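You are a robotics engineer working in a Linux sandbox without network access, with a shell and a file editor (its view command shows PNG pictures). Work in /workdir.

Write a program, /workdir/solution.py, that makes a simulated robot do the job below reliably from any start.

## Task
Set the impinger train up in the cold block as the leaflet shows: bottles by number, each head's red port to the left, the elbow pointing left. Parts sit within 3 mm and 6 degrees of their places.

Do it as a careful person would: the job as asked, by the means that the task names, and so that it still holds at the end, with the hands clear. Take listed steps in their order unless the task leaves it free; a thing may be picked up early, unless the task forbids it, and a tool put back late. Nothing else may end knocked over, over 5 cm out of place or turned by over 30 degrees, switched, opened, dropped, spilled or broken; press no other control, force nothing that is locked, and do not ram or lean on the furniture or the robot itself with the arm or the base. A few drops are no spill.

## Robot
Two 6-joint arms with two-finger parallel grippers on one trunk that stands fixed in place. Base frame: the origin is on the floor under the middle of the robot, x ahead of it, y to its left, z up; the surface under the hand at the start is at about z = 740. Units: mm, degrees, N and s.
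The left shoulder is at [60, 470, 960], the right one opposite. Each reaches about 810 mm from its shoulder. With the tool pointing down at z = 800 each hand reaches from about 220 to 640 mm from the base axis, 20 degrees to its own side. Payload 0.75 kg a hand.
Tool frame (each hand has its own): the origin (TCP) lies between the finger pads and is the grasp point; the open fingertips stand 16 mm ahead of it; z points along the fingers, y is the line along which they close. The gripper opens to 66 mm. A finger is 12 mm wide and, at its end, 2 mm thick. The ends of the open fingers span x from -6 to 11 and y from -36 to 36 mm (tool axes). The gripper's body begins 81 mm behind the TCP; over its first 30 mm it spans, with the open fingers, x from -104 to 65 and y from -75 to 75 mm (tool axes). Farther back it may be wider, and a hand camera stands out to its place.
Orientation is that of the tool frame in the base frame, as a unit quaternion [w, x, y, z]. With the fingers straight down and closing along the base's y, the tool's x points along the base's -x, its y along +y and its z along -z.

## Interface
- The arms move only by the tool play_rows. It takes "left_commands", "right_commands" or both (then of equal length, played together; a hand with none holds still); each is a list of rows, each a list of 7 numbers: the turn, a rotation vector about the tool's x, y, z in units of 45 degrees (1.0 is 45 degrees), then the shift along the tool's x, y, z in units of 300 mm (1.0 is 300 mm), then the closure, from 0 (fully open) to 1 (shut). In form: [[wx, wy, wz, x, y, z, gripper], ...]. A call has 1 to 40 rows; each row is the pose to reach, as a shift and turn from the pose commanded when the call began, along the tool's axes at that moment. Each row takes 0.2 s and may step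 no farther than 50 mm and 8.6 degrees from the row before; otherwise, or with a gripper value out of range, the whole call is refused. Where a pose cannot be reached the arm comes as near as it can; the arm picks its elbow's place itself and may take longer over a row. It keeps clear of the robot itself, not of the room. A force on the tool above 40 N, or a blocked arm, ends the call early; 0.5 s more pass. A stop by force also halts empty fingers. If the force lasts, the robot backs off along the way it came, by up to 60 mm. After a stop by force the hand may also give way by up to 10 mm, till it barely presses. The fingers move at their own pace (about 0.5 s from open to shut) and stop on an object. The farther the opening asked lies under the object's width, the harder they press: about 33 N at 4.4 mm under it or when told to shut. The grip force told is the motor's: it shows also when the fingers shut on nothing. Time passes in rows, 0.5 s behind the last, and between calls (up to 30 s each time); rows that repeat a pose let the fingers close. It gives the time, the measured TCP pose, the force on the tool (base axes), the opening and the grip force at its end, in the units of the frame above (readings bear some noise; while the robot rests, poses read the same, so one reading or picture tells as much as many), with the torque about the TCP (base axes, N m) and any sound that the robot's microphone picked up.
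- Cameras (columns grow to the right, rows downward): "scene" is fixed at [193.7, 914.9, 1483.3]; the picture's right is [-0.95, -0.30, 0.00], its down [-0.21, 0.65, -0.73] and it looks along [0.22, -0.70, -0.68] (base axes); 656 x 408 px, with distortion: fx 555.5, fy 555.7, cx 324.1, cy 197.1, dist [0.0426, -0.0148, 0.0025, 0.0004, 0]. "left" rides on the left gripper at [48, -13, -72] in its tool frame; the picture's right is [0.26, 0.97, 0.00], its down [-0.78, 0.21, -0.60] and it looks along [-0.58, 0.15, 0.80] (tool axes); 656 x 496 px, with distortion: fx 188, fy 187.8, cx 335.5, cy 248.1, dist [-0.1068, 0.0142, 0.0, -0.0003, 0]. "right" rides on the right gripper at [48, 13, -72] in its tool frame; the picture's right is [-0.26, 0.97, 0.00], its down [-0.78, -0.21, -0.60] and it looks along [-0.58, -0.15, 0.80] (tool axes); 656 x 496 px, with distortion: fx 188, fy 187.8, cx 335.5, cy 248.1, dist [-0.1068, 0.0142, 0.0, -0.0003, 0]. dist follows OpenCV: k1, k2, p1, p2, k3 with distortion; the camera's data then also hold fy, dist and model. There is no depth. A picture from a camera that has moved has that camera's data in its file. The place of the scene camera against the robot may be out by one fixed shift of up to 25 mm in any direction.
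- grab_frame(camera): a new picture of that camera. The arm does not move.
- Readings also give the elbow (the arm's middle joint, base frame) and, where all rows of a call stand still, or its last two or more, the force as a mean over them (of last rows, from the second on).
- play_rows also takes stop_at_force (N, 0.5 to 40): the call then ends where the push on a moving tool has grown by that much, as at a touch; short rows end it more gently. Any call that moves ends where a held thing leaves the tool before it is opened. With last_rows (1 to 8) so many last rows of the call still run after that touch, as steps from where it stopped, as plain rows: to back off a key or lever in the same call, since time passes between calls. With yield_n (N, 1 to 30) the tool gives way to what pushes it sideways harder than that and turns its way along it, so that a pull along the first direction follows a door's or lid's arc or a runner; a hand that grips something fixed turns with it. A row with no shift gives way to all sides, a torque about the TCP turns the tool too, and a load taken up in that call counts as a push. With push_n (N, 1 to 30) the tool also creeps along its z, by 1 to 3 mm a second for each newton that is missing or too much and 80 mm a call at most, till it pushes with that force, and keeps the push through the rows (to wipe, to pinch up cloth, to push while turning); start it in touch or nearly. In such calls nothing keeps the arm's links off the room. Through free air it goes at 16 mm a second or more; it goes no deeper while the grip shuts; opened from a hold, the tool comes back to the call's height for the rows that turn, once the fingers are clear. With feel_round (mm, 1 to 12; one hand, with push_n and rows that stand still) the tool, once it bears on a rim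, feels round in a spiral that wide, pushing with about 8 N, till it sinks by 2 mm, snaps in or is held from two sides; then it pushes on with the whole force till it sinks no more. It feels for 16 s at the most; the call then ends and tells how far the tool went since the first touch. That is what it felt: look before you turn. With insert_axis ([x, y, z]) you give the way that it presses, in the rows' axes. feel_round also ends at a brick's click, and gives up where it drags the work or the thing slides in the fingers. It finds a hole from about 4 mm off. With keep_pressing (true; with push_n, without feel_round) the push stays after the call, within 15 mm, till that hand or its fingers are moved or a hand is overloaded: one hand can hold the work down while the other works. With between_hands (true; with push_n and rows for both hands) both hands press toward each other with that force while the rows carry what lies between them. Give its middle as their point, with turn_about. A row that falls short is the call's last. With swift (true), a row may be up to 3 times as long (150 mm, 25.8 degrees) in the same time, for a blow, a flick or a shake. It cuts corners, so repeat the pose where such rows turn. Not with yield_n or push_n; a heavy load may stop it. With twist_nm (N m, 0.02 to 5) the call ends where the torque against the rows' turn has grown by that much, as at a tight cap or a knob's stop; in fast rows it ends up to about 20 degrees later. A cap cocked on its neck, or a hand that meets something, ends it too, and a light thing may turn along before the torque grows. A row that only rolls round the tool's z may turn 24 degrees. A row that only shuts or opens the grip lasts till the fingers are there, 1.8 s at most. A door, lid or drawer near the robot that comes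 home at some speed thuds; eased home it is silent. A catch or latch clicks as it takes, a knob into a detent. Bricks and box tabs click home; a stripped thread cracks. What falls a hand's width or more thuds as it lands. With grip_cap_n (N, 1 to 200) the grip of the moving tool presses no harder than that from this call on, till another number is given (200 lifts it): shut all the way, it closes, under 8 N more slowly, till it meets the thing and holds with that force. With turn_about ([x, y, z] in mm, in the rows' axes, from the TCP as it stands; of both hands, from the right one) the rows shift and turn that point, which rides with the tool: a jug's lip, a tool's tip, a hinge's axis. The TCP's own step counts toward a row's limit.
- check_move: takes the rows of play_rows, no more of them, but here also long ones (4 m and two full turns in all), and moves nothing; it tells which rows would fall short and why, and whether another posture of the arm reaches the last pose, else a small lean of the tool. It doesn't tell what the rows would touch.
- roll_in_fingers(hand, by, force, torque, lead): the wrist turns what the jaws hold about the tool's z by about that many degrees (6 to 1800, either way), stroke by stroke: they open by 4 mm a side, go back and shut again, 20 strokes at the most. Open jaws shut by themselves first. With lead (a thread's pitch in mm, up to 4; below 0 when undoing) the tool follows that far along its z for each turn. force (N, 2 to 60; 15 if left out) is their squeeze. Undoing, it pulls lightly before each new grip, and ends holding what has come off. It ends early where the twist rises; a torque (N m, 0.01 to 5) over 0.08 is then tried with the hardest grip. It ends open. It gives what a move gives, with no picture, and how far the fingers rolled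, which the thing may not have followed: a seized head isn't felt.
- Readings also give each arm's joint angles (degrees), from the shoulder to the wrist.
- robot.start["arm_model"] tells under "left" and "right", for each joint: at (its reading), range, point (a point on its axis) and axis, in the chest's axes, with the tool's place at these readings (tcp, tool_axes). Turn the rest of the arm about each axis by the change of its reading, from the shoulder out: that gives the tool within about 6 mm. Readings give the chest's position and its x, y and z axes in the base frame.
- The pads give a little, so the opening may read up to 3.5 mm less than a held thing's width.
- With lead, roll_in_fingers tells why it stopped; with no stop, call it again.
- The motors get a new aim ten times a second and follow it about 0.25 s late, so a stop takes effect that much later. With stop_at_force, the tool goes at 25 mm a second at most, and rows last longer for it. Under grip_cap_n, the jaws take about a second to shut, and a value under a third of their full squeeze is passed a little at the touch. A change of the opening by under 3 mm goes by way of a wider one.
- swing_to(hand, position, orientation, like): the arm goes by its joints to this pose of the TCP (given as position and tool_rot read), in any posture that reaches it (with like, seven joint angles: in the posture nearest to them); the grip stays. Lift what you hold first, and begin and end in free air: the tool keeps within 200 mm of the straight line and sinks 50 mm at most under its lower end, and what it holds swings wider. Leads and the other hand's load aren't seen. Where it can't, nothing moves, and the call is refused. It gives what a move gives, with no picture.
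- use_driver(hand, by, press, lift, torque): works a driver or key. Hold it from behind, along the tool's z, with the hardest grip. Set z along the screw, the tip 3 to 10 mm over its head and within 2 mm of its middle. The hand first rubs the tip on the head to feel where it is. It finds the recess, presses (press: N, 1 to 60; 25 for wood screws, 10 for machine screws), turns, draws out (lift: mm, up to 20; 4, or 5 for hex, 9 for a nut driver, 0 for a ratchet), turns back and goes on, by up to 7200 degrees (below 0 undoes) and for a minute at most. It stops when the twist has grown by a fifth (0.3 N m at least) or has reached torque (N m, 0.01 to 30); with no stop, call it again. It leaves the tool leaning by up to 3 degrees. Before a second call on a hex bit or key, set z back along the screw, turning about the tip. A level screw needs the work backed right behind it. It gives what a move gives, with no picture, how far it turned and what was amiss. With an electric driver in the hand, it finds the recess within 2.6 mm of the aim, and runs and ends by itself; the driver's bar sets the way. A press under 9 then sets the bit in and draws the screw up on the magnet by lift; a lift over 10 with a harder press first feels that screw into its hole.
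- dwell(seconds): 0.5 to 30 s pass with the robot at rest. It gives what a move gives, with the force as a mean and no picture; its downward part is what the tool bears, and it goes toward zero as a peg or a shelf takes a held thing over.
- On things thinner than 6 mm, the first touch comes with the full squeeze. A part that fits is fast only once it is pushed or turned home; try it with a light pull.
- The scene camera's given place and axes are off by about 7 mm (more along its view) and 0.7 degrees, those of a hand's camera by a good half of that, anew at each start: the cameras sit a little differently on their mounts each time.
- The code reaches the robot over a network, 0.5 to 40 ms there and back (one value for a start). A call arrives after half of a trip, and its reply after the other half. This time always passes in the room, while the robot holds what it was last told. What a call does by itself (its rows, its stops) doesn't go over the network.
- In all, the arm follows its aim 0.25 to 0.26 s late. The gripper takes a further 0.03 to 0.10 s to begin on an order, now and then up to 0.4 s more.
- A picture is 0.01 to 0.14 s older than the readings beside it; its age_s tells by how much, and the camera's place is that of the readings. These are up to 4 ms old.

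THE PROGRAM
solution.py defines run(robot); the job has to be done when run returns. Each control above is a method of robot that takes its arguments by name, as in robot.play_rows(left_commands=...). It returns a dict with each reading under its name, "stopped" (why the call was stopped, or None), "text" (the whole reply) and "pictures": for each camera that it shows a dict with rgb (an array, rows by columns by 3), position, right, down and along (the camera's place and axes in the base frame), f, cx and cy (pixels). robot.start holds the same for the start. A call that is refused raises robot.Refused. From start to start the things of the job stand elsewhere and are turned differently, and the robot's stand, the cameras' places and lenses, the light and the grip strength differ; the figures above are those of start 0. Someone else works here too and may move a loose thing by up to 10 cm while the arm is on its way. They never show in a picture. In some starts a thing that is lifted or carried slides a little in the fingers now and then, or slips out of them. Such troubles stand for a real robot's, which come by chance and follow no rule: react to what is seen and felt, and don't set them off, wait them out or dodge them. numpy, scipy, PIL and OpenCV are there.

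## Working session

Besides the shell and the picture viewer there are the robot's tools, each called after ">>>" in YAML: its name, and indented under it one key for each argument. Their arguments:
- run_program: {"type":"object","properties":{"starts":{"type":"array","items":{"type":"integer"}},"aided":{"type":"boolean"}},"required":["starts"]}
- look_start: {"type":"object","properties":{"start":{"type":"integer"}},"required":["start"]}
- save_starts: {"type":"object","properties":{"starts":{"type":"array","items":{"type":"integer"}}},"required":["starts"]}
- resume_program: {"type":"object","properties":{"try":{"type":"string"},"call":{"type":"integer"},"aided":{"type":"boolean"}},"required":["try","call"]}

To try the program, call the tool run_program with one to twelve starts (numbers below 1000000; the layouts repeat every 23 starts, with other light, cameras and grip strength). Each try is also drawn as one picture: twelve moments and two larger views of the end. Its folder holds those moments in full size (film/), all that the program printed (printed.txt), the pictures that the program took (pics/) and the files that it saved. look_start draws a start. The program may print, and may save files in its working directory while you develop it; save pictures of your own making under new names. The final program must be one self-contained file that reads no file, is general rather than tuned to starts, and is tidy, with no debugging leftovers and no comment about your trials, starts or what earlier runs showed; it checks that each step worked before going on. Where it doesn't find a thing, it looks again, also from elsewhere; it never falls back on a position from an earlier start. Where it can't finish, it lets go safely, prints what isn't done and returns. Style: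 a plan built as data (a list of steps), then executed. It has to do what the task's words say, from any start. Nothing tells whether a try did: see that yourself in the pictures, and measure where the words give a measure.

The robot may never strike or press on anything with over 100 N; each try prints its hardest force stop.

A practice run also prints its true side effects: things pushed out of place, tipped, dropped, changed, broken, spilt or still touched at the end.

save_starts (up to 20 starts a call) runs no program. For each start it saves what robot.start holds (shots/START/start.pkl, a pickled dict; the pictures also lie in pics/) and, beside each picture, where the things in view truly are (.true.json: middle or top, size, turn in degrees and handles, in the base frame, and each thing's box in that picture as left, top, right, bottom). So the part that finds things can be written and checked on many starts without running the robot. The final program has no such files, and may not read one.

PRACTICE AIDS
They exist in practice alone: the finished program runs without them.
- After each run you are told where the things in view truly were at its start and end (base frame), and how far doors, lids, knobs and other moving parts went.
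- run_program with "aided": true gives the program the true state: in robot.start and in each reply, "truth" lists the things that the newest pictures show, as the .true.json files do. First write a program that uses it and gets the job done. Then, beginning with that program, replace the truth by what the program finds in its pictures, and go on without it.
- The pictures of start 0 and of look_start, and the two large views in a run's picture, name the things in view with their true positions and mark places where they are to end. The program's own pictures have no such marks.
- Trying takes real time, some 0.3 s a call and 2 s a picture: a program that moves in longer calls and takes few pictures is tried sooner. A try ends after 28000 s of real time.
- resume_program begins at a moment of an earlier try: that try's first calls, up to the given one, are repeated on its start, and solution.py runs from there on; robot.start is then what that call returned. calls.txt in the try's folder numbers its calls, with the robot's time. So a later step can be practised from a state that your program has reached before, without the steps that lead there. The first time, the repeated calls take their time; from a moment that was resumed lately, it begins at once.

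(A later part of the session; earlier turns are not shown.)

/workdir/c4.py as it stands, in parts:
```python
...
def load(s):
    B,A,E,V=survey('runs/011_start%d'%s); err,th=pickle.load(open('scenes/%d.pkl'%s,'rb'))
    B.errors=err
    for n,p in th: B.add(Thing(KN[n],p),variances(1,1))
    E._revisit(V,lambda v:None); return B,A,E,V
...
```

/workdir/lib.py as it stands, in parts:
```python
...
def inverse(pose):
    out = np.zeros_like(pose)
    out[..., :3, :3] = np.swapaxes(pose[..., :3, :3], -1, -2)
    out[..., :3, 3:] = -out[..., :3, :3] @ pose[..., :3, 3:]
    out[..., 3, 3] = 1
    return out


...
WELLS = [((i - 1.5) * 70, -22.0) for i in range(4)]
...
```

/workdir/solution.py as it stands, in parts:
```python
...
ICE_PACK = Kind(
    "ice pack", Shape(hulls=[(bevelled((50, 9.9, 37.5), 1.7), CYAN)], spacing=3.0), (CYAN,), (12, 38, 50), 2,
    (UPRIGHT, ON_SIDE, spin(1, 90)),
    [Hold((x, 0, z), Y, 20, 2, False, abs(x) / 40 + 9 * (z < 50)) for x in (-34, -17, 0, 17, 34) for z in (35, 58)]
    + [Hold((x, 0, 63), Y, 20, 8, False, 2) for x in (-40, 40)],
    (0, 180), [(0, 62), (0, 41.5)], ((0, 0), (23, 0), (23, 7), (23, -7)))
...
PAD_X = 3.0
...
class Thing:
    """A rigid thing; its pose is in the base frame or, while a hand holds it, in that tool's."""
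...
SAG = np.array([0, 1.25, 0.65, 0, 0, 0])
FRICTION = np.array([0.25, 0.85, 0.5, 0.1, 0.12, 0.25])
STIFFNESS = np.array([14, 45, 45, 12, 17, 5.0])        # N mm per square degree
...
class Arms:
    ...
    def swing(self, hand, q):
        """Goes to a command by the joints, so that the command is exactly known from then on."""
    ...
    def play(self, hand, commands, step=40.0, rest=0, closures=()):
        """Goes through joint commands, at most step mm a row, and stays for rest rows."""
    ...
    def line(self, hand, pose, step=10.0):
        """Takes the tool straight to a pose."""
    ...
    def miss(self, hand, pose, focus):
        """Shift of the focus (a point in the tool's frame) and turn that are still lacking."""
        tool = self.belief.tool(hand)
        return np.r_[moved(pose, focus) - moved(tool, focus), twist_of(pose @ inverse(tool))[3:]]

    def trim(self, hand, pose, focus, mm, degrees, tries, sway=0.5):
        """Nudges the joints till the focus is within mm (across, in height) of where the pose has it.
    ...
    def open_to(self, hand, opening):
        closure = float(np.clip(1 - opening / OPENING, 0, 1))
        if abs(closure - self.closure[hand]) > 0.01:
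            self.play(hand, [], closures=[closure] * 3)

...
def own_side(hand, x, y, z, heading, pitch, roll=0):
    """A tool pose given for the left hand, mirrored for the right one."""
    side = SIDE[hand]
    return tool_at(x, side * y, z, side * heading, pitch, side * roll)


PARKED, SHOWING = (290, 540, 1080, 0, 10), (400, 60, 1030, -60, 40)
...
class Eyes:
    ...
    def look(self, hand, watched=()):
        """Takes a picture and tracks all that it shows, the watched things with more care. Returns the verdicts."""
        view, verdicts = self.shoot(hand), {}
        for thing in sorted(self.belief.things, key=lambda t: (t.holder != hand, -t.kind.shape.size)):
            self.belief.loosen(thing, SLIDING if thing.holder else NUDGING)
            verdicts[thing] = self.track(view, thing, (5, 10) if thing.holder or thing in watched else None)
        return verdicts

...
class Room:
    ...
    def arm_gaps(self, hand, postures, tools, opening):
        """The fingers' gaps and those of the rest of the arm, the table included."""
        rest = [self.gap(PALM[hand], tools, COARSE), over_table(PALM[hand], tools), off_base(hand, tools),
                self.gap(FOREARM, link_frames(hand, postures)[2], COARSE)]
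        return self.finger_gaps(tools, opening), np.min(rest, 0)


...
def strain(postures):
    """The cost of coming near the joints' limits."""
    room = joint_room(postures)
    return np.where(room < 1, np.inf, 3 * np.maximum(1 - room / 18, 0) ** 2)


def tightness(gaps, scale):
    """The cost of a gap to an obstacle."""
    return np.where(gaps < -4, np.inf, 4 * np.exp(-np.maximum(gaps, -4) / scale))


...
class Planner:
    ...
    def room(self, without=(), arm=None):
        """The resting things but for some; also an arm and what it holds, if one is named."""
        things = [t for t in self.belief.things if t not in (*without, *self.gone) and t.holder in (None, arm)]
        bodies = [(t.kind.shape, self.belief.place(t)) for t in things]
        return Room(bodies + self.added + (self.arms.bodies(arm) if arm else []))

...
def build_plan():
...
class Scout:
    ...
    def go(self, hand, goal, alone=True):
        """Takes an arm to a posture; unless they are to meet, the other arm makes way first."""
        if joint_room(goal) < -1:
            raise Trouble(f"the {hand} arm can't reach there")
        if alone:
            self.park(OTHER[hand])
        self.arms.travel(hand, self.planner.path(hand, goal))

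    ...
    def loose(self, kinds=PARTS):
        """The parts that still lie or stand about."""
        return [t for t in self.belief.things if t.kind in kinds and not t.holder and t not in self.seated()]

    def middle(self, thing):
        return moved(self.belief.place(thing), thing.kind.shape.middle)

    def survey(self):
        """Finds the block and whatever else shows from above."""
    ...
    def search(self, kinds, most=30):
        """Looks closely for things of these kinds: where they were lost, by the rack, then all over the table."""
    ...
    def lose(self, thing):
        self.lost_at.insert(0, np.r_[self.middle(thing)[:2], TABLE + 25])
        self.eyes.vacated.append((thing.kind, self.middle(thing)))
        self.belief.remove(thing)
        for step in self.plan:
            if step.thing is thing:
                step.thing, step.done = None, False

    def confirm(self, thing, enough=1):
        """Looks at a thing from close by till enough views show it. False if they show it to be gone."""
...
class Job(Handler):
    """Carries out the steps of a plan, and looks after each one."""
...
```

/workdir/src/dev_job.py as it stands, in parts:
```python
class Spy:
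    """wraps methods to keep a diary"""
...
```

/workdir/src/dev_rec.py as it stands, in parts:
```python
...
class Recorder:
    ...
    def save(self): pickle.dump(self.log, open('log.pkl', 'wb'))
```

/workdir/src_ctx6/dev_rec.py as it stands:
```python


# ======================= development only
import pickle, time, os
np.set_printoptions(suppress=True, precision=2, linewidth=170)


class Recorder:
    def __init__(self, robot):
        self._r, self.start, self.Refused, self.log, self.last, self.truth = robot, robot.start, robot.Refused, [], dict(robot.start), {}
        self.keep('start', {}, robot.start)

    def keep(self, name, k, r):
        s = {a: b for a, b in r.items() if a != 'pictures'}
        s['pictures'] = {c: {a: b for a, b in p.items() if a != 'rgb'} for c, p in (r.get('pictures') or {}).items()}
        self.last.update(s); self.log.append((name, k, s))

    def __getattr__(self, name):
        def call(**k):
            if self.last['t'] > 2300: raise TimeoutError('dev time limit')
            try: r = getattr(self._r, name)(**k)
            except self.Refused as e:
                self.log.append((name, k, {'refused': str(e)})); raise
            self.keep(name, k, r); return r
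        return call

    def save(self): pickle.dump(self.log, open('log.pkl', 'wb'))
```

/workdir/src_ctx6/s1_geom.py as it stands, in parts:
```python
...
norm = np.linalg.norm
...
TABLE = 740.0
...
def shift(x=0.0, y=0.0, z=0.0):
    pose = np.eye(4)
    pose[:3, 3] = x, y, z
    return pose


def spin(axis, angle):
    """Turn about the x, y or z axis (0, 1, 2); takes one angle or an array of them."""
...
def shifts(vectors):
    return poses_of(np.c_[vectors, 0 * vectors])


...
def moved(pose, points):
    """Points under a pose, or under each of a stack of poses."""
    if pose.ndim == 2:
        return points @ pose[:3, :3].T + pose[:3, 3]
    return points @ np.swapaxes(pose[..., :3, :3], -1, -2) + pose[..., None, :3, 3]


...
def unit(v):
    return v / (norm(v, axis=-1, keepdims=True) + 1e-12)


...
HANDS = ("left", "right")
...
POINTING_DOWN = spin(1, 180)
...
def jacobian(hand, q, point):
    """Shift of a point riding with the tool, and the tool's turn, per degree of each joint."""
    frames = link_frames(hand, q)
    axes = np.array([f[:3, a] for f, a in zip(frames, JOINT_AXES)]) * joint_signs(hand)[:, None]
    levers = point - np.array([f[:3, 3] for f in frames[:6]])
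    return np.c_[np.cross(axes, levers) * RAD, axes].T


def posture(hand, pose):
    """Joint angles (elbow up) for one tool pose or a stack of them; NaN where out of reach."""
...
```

```bash
cd /workdir && cat > src/dev_x1.py <<'E'


def truth_of(robot, name, near):
    T = robot.grab_frame(camera='right')['truth']
    c = [t for t in T if t['name'] == name]
    t = min(c, key=lambda t: norm(np.array(t['centre']) - near)) if c else {}
    return t.get('centre'), t.get('tilt'), t.get('yaw')


def tilting(pack, side, roll, along=0, most=68, high=7.0, opening=60.0):
    """tool poses that stand a flat pack up"""
    P = pack.pose; u = unit(P[:3, 2] * (1, 1, 0)) * side; middle = moved(P, pack.kind.shape.middle)
    F = shift(*(middle[:2] - 37.5 * u[:2]), TABLE) @ spin(2, np.degrees(np.arctan2(u[1], u[0]))) @ shift(y=along)
    slope = np.degrees(np.arcsin((19.8 - high) / opening)); angles = np.linspace(0, 90, 19)
    tips = moved(spin(1, -angles), np.array([[75, 0, high]]))[:, 0]
    hand = spin(1, slope - np.minimum(angles, most)) @ shift(x=-opening / 2) @ POINTING_DOWN @ spin(2, 90 + roll) @ shift(-PAD_X, 0, -15.5)
    return F @ shifts(tips - np.outer(angles / 90 * 6, X)) @ hand


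def run(robot):
    robot = Recorder(robot)
    job = Job(robot, build_plan()); spy = Spy(robot, job)
    try:
        A, B, hand = job.arms, job.belief, 'right'
        for h in HANDS: A.swing(h, posture(h, own_side(h, *PARKED)))
        job.survey(); job.search([ICE_PACK])
        pack = min(job.loose([ICE_PACK]), key=lambda t: job.middle(t)[2])
        for force, squeeze in ((8, 3), (12, 4), (5, 2)):
            job.confirm(pack, 2)
            print('flat at', job.middle(pack), truth_of(robot, 'ice pack', job.middle(pack)))
            opts = []
            for side, roll, along in itertools.product((-1, 1), (0, 180), (0,)):
                T = tilting(pack, side, roll, along); q = B.posture(hand, T)
                cost = strain(q).max()
                if np.isfinite(cost): cost += tightness(job.planner.room([pack]).arm_gaps(hand, q, T, 66)[1], 7).max()
                opts.append((cost, side, roll)); print(opts[-1], q[0].round(), q[-1].round())
            _, side, roll = min(opts)
            start = lambda back: tilting(pack, side, roll)[0] @ shift(z=-back)
            job.go(hand, B.posture(hand, start(65))); A.open_to(hand, 66)
            for back in (25, 3):
                job.eyes.look(hand, [pack]); t = start(back); A.line(hand, t); A.trim(hand, t, np.zeros(3), (1.0, 1.5), 2.0, 4)
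            T = tilting(pack, side, roll); qs = B.posture(hand, T)
            push = np.array([-force * jacobian(hand, q, t[:3, 3])[2] / STIFFNESS for q, t in zip(qs, T)])
            lead = FRICTION * np.tanh(np.gradient(qs, axis=0) / 0.3)
            cmd = qs - SAG + push + lead
            A.play(hand, [qs[0] - SAG + push[0] + FRICTION * np.tanh(push[0] / 0.2)], step=5, rest=2)
            print('pressed', A.miss(hand, T[0], np.zeros(3)), robot.last[hand + '_contact_force'])
            A.open_to(hand, 60 - squeeze)
            print('closed', A.width[hand], robot.last[hand + '_finger_force'], truth_of(robot, 'ice pack', job.middle(pack)))
            for a in range(1, 19, 3):
                A.play(hand, cmd[a:a + 3], step=8)
                print(5 * (a + 2), A.miss(hand, T[a + 2], np.zeros(3)), A.width[hand], robot.last[hand + '_finger_force'], robot.last[hand + '_contact_force'], truth_of(robot, 'ice pack', job.middle(pack)))
            A.open_to(hand, 66); A.line(hand, shift(z=12) @ T[-1]); A.line(hand, shift(z=12) @ T[-1] @ shift(z=-65))
            t = truth_of(robot, 'ice pack', job.middle(pack)); print('after', t)
            if t[1] < 20: break
            job.lose(pack); job.search([ICE_PACK]); pack = min(job.loose([ICE_PACK]), key=lambda t: job.middle(t)[2])
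    except (Trouble, TimeoutError) as e: print('END', e)
    finally: robot.save(); spy.save()
E
python build.py src/dev_rec.py src/dev_job.py src/dev_x1.py; sed -n '/^def jacobian/,/^def posture/p;/^def spin/,/^def pose_of/p' src/s1_geom.py; python - <<'E'
import solution as S, numpy as np
from solution import *
p=Thing(ICE_PACK, shift(400,-500,750)@spin(0,90)@shift(z=-37.5))
T=tilting(p,1,0)
for k in (0,9,18): print(moved(T[k],np.array([[3,30,15.5],[3,-30,15.5]])).round(1).tolist(), T[k][:3,2].round(2))
E
```

```text
def spin(axis, angle):
    """Turn about the x, y or z axis (0, 1, 2); takes one angle or an array of them."""
    angle = np.asarray(angle, float) * RAD
    pose = np.zeros(angle.shape + (4, 4))
    i, j = (axis + 1) % 3, (axis + 2) % 3
    pose[..., axis, axis] = pose[..., 3, 3] = 1
    pose[..., i, i] = pose[..., j, j] = np.cos(angle)
    pose[..., j, i] = np.sin(angle)
    pose[..., i, j] = -np.sin(angle)
    return pose


def pose_of(twist):
def jacobian(hand, q, point):
    """Shift of a point riding with the tool, and the tool's turn, per degree of each joint."""
    frames = link_frames(hand, q)
    axes = np.array([f[:3, a] for f, a in zip(frames, JOINT_AXES)]) * joint_signs(hand)[:, None]
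    levers = point - np.array([f[:3, 3] for f in frames[:6]])
    return np.c_[np.cross(axes, levers) * RAD, axes].T


def posture(hand, pose):
[[400.0, -537.5, 747.0], [400.0, -478.9, 759.8]] [-0.    0.21 -0.98]
[[400.0, -507.6, 798.0], [400.0, -457.1, 765.6]] [ 0.   -0.54 -0.84]
[[400.0, -449.5, 815.0], [400.0, -415.7, 765.4]] [ 0.   -0.83 -0.56]
```

>>> resume_program:
  try: "021_start9"
  call: 312
  aided: true

```text
start 9: the program ran to its end; ended at 263 s after 99 calls; force stops 0; side effects: none; picture: runs/025_start9/film.png
truly, at the start (base frame, mm): cold block middle [566.0, -54.0, 763.0], turned -82.0 degrees; red impinger bottle middle [420.0, 275.0, 790.0], turned -28.0 degrees; yellow impinger bottle middle [433.0, 100.0, 790.0], turned 22.0 degrees; green impinger bottle middle [395.0, 185.0, 790.0], turned -162.0 degrees; purple impinger bottle middle [561.0, 354.0, 790.0], turned 32.0 degrees; impinger head middle [383.0, -147.0, 756.0], turned -5.0 degrees; impinger head middle [473.0, -270.0, 804.0], turned -91.0 degrees; impinger head middle [547.0, -272.0, 804.0], turned -91.0 degrees; impinger head middle [621.0, -274.0, 804.0], turned -91.0 degrees; bridge tube middle [519.0, -469.0, 765.0], turned -97.0 degrees; bridge tube middle [567.0, -377.0, 773.0], turned -158.0 degrees; bridge tube middle [742.0, -460.0, 765.0], turned -29.0 degrees; inlet elbow middle [331.0, -335.0, 746.0], turned -23.0 degrees; drying tube middle [693.0, -204.0, 780.0], turned -171.0 degrees; ice pack middle [395.0, 9.0, 777.0], turned 54.0 degrees; ice pack middle [570.0, 230.0, 777.0], turned -60.0 degrees
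truly, at the end (base frame, mm): cold block middle [566.0, -54.0, 763.0], turned -82.0 degrees; red impinger bottle middle [420.0, 275.0, 790.0], turned -28.0 degrees; yellow impinger bottle middle [433.0, 100.0, 790.0], turned 22.0 degrees; green impinger bottle middle [395.0, 185.0, 790.0], turned -162.0 degrees; purple impinger bottle middle [561.0, 354.0, 790.0], turned 32.0 degrees; impinger head middle [383.0, -147.0, 756.0], turned -5.0 degrees; impinger head middle [473.0, -270.0, 804.0], turned -91.0 degrees; impinger head middle [547.0, -272.0, 804.0], turned -91.0 degrees; impinger head middle [621.0, -274.0, 804.0], turned -91.0 degrees; bridge tube middle [519.0, -469.0, 765.0], turned -97.0 degrees; bridge tube middle [567.0, -377.0, 773.0], turned -158.0 degrees; bridge tube middle [742.0, -460.0, 765.0], turned -29.0 degrees; inlet elbow middle [331.0, -335.0, 746.0], turned -23.0 degrees; drying tube middle [693.0, -204.0, 780.0], turned -171.0 degrees; ice pack middle [372.0, -645.0, 778.0], turned -12.0 degrees; ice pack middle [570.0, 230.0, 777.0], turned -60.0 degrees
lat at [ 391.17 -538.93  750.89] ([392.0, -536.0, 750.0], 90, -12.0)
(np.float64(0.11246263899588814), -1, 0) [ -2.  24. 122. -20.  38.  25.] [-47.  40. 103.  43.  80. -61.]
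(np.float64(inf), -1, 180) [  -2.   23.  123.  -20.   38. -155.] [-48.  40. 104.  43.  80. 118.]
(np.float64(inf), 1, 0) [-20.  23. 123.  20.  37. 154.] [  25.   40.  104.  -42.   81. -120.]
(np.float64(0.9544443236584945), 1, 180) [-20.  24. 122.  20.  38. -26.] [ 24.  41. 102. -43.  81.  59.]
pressed [-0.69 -0.47 -0.05  0.02  0.02 -0.18] [2.4, 1.1, 15.0]
closed 62.6 13.2 ([392.0, -535.0, 750.0], 90, -12.0)
15 [-1.38 -0.79 -0.3   0.38  0.15 -0.57] 58.2 4.2 [0.5, 0.7, 2.8] ([392.0, -541.0, 759.0], 76, -12.0)
30 [ 1.45  0.1   4.51  0.24 -0.45 -0.38] 56.7 0.1 [-2.8, 0.8, 3.3] ([389.0, -549.0, 750.0], 90, -11.0)
45 [ 0.96 -0.12  4.85  0.7  -0.4  -0.39] 56.4 0.0 [-2.9, 3.1, 5.2] ([389.0, -555.0, 750.0], 90, -12.0)
60 [-1.08  1.35  3.86  0.67 -0.17 -0.37] 55.4 0.1 [-1.9, 3.4, 11.4] ([389.0, -558.0, 750.0], 90, -12.0)
75 [-1.18 -1.36  4.34  0.52 -0.37 -0.54] 55.8 0.0 [-1.8, 5.5, 7.7] ([387.0, -568.0, 750.0], 90, -12.0)
90 [-0.54 -1.38  5.08  0.53 -0.33 -0.38] 55.9 0.1 [-1.7, 5.0, 8.5] ([383.0, -587.0, 750.0], 90, -12.0)
after ([383.0, -588.0, 750.0], 90, -12.0)
flat at [ 381.23 -591.21  749.47] ([383.0, -588.0, 750.0], 90, -12.0)
(np.float64(inf), -1, 0) [-29.  24. 120.  18.  40. 148.] [  18.   37.  110.  -47.   75. -120.]
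(np.float64(0.4226654507194473), -1, 180) [-29.  25. 119.  18.  41. -31.] [ 18.  38. 109. -48.  76.  60.]
(np.float64(0.11246263899588814), 1, 0) [-11.  23. 122. -21.  36.  18.] [-53.  44.  94.  39.  86. -60.]
(np.float64(inf), 1, 180) [ -11.   23.  124.  -22.   36. -162.] [-53.  43.  96.  39.  86. 119.]
pressed [-0.82 -1.22  0.56 -0.01 -0.03 -0.2 ] [1.4, -0.1, 21.3]
closed 62.0 14.0 ([383.0, -587.0, 750.0], 90, -12.0)
15 [-0.54 -1.71  0.59  0.15 -0.24 -0.96] 60.5 10.0 [-2.1, 2.5, 15.2] ([382.0, -591.0, 758.0], 76, -12.0)
30 [-1.18 -2.64  1.05  0.12 -0.38 -1.09] 60.5 9.6 [-4.9, 4.3, 18.7] ([381.0, -597.0, 766.0], 61, -12.0)
45 [-1.95 -2.94  0.86  0.15 -0.09 -0.92] 60.4 10.1 [-2.8, 4.5, 20.8] ([380.0, -605.0, 772.0], 46, -12.0)
60 [-2.05 -3.68  0.91  0.23 -0.06 -1.07] 60.4 9.9 [-3.5, 5.1, 22.2] ([378.0, -614.0, 777.0], 31, -12.0)
75 [-4.12 -8.24  2.93 -0.33 -0.24 -1.39] 60.3 9.7 [-1.9, 7.5, 20.1] ([377.0, -624.0, 778.0], 22, -12.0)
90 [-2.48 -2.02  0.15 -0.07  0.23 -0.36] 60.4 9.8 [-2.8, 2.2, 24.4] ([373.0, -641.0, 778.0], 7, -12.0)
after ([372.0, -645.0, 778.0], 0, -12.0)
```

```bash
cd /workdir && cat > w6.py <<'E'
import pickle,sys,glob,re,numpy as np
NAME={'bri':('bridge tube',889),'elb':('inlet elbow',883),'dry':('drying tube',904),'hea':('impinger head',822)}
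rows=[]
for f in sorted(glob.glob('runs/019_*')+glob.glob('runs/020_*')):
    L=pickle.load(open(f+'/log.pkl','rb')); K={l[0]:l for l in pickle.load(open(f+'/looks.pkl','rb'))}; D=open(f+'/diary.txt').read().split('\n'); kind=None; line=None
    for d in D:
        if '=====' in d: kind=d.split('===== ')[1][:3]
        m=re.search(r'#(\d+)\s+(line|press \d+) \[([^\]]*)\]',d)
        if m and m.group(2).startswith('press'): last=np.array(m.group(3).split(),float); pre=pre if pressed else line; pressed=True
        elif m: line=np.array(m.group(3).split(),float); pressed=False
        if 'SEAT' in d and kind in NAME:
            i=int(d.split('#')[1].split()[0]); j=max(k for k in K if k<i); n,z=NAME[kind]; tool=K[j][5][:3,3]
            a,b=[min([t for t in L[k][2]['truth'] if t['name']==n],key=lambda t:np.linalg.norm(t['centre']-tool),default=None) for k in (j,i)]
            if a and b: rows.append((kind,a['centre'][2]-z,b['centre'][2]-z,-pre[2],np.linalg.norm((last-pre)[:2])))
import collections
for k in NAME:
    R=np.array([r[1:] for r in rows if r[0]==k]); print(k,len(R),collections.Counter(map(tuple,R[:,:2].astype(int).tolist())).most_common(), 'believed height before press',np.percentile(R[:,2],[10,50,90,100]).round(1),'side shift by press',np.percentile(R[:,3],[50,90,100]).round(1))
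E
python w6.py; cat > w7.py <<'E'
from lib import *
import pickle,glob
np.set_printoptions(suppress=True,precision=1,linewidth=160)
def yaw(p): return np.degrees(np.arctan2(p[1,0],p[0,0]))
wrap=lambda a:(a+180)%360-180
for f in sorted(glob.glob('runs/019_*')+glob.glob('runs/020_*')):
    L=pickle.load(open(f+'/log.pkl','rb')); K=pickle.load(open(f+'/looks.pkl','rb'))
    picks=[K[-1]] if f!='runs/020_start1' else [k for k in K if k[0] in(667,685,701,717,813,1030,1186)]
    for i,hand,pose,grey,things,tool in picks:
        b=[p for n,p in things if n=='cold block'][0]; S=[]
        for n,p in things:
            q=inverse(b)@p
            if q[2,3]>115: S+=[moved(q,np.array([x,0,5.0])) for x in {'bridge':(-23,23),'elbow':(0,),'drying tube':(0,)}.get(n,())]
        if len(S)<8: continue
        S=np.array(sorted(S,key=lambda s:s[0])); est=np.degrees((S[1::2,1]-S[::2,1])/24)
        own=[wrap(yaw(p)-yaw(b)) for n,p in sorted(things,key=lambda t:(inverse(b)@t[1])[0,3]) if n=='head']
        T=sum([r['truth'] for n,k,r in L[:i+1] if r.get('truth')][::-1][:6],[]); tb=[t for t in T if t['name']=='cold block'][0]
        true=[[wrap(t['yaw']-tb['yaw']) for t in T if t['name']=='impinger head' and norm(t['centre'][:2]-moved(b,np.array([x,y,0]))[:2])<15][0] for x,y in WELLS]
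        print(f[5:],i,'true',np.array(true),'sockets',est,'own',np.array(own))
E
python w7.py
```

```text
bri 36 [((0, 0), 30), ((1, 0), 5), ((2, 0), 1)] believed height before press [0.1 1.2 2.  2.8] side shift by press [0.7 1.7 2.8]
elb 11 [((0, 0), 10), ((2, 0), 1)] believed height before press [0.2 0.8 2.  2. ] side shift by press [1.8 2.1 3.7]
dry 10 [((0, 0), 8), ((3, 0), 1), ((1, 0), 1)] believed height before press [0.3 1.  1.5 2.1] side shift by press [0.8 1.2 1.9]
hea 54 [((1, 0), 51), ((2, 0), 2), ((0, 0), 1)] believed height before press [-0.7  0.5  1.4  1.7] side shift by press [0.5 1.2 2.7]
019_start0 631 true [1. 1. 1. 2.] sockets [1.2 1.9 1.4 0.6] own [1.7 0.2 0.5 1.1]
019_start14 750 true [1. 6. 2. 0.] sockets [-0.5  5.7  3.7  3.7] own [0.1 6.5 0.7 0.5]
019_start15 535 true [ 3.  2. -1. -1.] sockets [ 2.1  2.1 -2.3 -1.2] own [ 0.7  1.2 -0.9 -1.9]
019_start22 568 true [ 0. -2. -1.  3.] sockets [-1.3 -2.4 -0.3  1.1] own [-0.1 -0.2 -1.2  0.3]
019_start3 885 true [ 5.  1. -1.  0.] sockets [ 4.5 -1.4 -2.7 -0.5] own [ 4.8 -0.7 -0.1 -0.3]
019_start6 653 true [ 0.  2.  1. -1.] sockets [-1.3  1.   0.7 -3.4] own [ 0.2 -2.1  0.2 -0. ]
020_start1 667 true [ 2. -3. -2.  4.] sockets [ 2.  -2.4 -2.2  5.1] own [ 0.8 -2.2 -4.5  6.2]
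020_start1 685 true [ 2. -3.  3.  4.] sockets [ 2.1 -2.1  2.4  4.7] own [ 0.8 -2.1 -4.5  6. ]
020_start1 701 true [ 2. -3.  7.  4.] sockets [ 2.  -3.   6.2  5. ] own [ 0.9 -2.7 -5.   5.8]
020_start1 717 true [ 2. -3. 12.  4.] sockets [ 2.1 -3.1 11.8  5. ] own [ 0.9 -2.7  1.3 19.9]
020_start1 813 true [ 2. -1.  6. 28.] sockets [ 2.6 -0.9  6.8 28.2] own [-5.3 -9.5 -5.3 11. ]
020_start1 1030 true [ 6.  8.  9. 16.] sockets [ 6.7  8.2  8.5 16.3] own [-7.  -4.6  7.   6.1]
020_start1 1186 true [13. 13.  4. 18.] sockets [11.  12.3  4.1 16.8] own [11.6 -1.4 -4.5  1.6]
020_start12 711 true [ 1. -1. -1.  4.] sockets [-0.9 -1.  -0.9  4.2] own [-1.3 -2.5 -1.8  3.1]
020_start2 608 true [0. 0. 2. 0.] sockets [-0.3  0.5  2.5  1.2] own [ 0.9  1.2  4.2 -0.4]
```

```bash
cd /workdir && sed -n 76,200p src/s7_search.py; cat ed.py
```

```text
def seeds(views, kind, colour):
    """Places where several views agree on one of a kind's colours."""
    points, _, colours = kind.shape.skin(4.0)
    blur = points[colours == colour].std(0).max() / 8 + 0.7
    grid, votes, share = tally(views, colour, kind.heights)
    weight = np.where(votes >= min(2, len(views)), share ** 3, 0)
    flat = cv2.GaussianBlur(weight.max(2), (0, 0), blur)
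    peaks = np.argwhere((flat >= cv2.dilate(flat, np.ones((5, 5), np.uint8))) & (flat > 0.004))
    found = []
    for i, j in sorted(peaks, key=lambda p: -flat[tuple(p)]):
        levels = weight[max(i - 2, 0):i + 3, max(j - 2, 0):j + 3].sum((0, 1)) ** 2 + 1e-9
        seed = np.r_[grid[i, j, 0, :2], grid[i, j, :, 2] @ levels / levels.sum()]
        if len(found) < 3 + 3 * kind.count and all(norm(seed - other) > 15 for other in found):
            found.append(seed)
    return found


def plate_pose(views, kind, cell=3.0):
    """Where a pale rectangular top lies: the views are laid over each other at its height and its rim is sought."""
    xs, ys = (np.arange(low - 60, high + 60, cell) for low, high in WORKSPACE)
    grid = np.stack(np.meshgrid(xs, ys, [TABLE + kind.heights[0]], indexing="ij"), -1)[:, :, 0]
    slopes, total = 0, 0.3
    for view in views:
        uv, inside = view.project(grid)
        level = view.colours(uv).min(-1)
        slope = np.array(np.gradient(cv2.GaussianBlur(np.log(level + 0.1), (0, 0), 0.7)))
        weight = cv2.erode((inside & (level > 0.5)).astype(np.uint8), np.ones((3, 3), np.uint8))
        weight = weight / (1 + (norm(grid - view.eye, axis=-1) / 350) ** 4)
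        slopes, total = slopes + weight * slope / (norm(slope, axis=0) + 0.03), total + weight
    slopes = [cv2.GaussianBlur(np.float32(slope / total), (0, 0), 0.8) for slope in slopes]
    half, best = kind.shape.high[:2], (0.2, None)
    steps = cell * np.arange(-(norm(half) // cell) - 2, norm(half) // cell + 3)
    around = np.stack(np.meshgrid(steps, steps, indexing="ij"), -1)
    for yaw in range(0, 180, 2):
        plate = np.clip(0.5 - (np.abs(around @ spin(2, yaw)[:2, :2]) - half).max(-1) / cell, 0, 1)
        score = sum(cv2.filter2D(slope, -1, np.float32(rim), borderType=cv2.BORDER_CONSTANT)
                    for slope, rim in zip(slopes, np.gradient(plate))) * cell / (4 * half.sum())
        i, j = np.unravel_index(score.argmax(), score.shape)
        if score[i, j] > best[0]:
            best = score[i, j], shift(xs[i], ys[j], TABLE) @ spin(2, yaw)
    return best[1]


def clearest(views, point, count, colour=None):
    """The views that show a point nearest and unhidden, above all those that have the colour there."""
    around = np.array(list(itertools.product((-5, 0, 5), repeat=3)))

    def distance(view):
        uv, inside = view.project(point + np.vstack([around, 3 * around]))
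        column, row = (uv[inside] + 0.5).astype(int).T
        clear = (~view.dark[row, column]).sum() / len(uv) * (1 if colour in view.labels[row, column] else 0.7)
        return norm(point - view.eye) / (clear ** 2 + 0.01)
    ranked = sorted((distance(view), i) for i, view in enumerate(views))
    return [views[i] for far, i in ranked[:count] if far < 1800]


def shown(view, shape, pose):
    """How much a view shows of a shape: its visible share over its distance squared."""
    uv, inside = view.project(moved(pose, marks(shape)[0]))
    column, row = (uv[inside] + 0.5).astype(int).T
    return (~view.dark[row, column]).sum() / len(uv) * (300 / norm(moved(pose, shape.middle) - view.eye)) ** 2


def guesses(kind, colour, seed):
    """Every way that a thing may rest with that colour at the seed; and that colour's points on it."""
    points, _, colours = kind.shape.skin(4.0)
    key = points[colours == colour].mean(0)
    poses = []
    for rest in kind.rests:
        upright_and_alike = rest[2, 2] > 0.99 and len(kind.turns) > 1
        headings = np.arange(0, kind.turns[1] if upright_and_alike else 360, 15)
        pose = spin(2, headings) @ rest
        pose[:, :2, 3] = seed[:2] - (pose[:, :3, :3] @ key)[:, :2]
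        pose[:, 2, 3] = TABLE - (points @ rest[2, :3]).min()
        poses.append(pose)
        above = seed[2] - moved(pose[0], key)[2]
        if kind.holds and 5 < above < (200 if rest[2, 2] > 0.99 else BLOCK_TOP + 10):
            poses.append(shift(z=above) @ pose)
    return np.concatenate(poses), points[colours == colour]


def rough_poses(views, kind, colour, seed, height, degrees):
    """Poses near a seed that agree best with the views' colours: score, pose and spread, best first."""
    poses, patch = guesses(kind, colour, seed)
    mm, found = 4 + 0.6 * patch.std(0).max(), []
    for pose in poses[np.argsort(-agreement(views, kind.shape, poses))]:
        if len(found) < 6 and all(difference(kind, pose, other)[1] > 35 for other in found):
            found.append(pose)
    spreads = [about(pose, patch.mean(0), (mm, mm, height), degrees) for pose in found]
    return sorted(((*climb(views, kind.shape, p, s), s) for p, s in zip(found, spreads)), key=lambda c: -c[0])


def identify(views, kind, colour, seed, known):
    """The best fit of a kind near a seed, with its merit, or None."""
    rough, best = rough_poses(views, kind, colour, seed, 4, (6, 6, 8)), None
    for score, pose, spread in rough[:3]:
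        if score > max(0.1, 0.7 * rough[0][0]):
            score, pose = climb(views, kind.shape, pose, spread / 3, 5, 90)
            fit = fit_shape(views, kind.shape, pose, spread / 6, known)
            if fit and 0.3 < fit.support < 0.75:
                fit = fit_shape(views, kind.shape, fit.pose, spread / 6, known)
            if fit and (best is None or fit.support + score / 2 > best[0]):
                best = fit.support + score / 2, fit
    if best and kind in BOTTLES:
        over = shift(z=sum(BAND)) @ spin(0, 180)
        other = fit_shape(views, kind.shape, best[1].pose @ over, about(best[1].pose @ over, Z * BAND[1], 0.5, 2), known)
        if other and other.count / other.expected > best[1].count / best[1].expected:
            best = best[0], other
    return best


def difference(kind, pose, other, point=0 * Z):
    """Distance at a point and angle between two poses of a thing, leaving out turns that keep it the same."""
    gap = inverse(other) @ pose
    distance = norm(moved(gap, point) - point)
    if len(kind.turns) > 2:
        return distance, angle_between(gap[:3, 2], Z)
    return distance, min(norm(twist_of(gap @ spin(2, turn))[3:]) for turn in kind.turns)
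def sub(f,a,b):
    f='/workdir/'+f
    s=open(f).read(); assert s.count(a)==1,(f,a,s.count(a)); open(f,'w').write(s.replace(a,b))
def between(f,a,b,new):
    """replace from the start of a up to (not including) b; b None = to the end"""
    f='/workdir/'+f
    s=open(f).read(); assert s.count(a)==1,(f,a,s.count(a)); i=s.index(a); j=len(s) if b is None else s.index(b,i+1)
    open(f,'w').write(s[:i]+new+s[j:])
```

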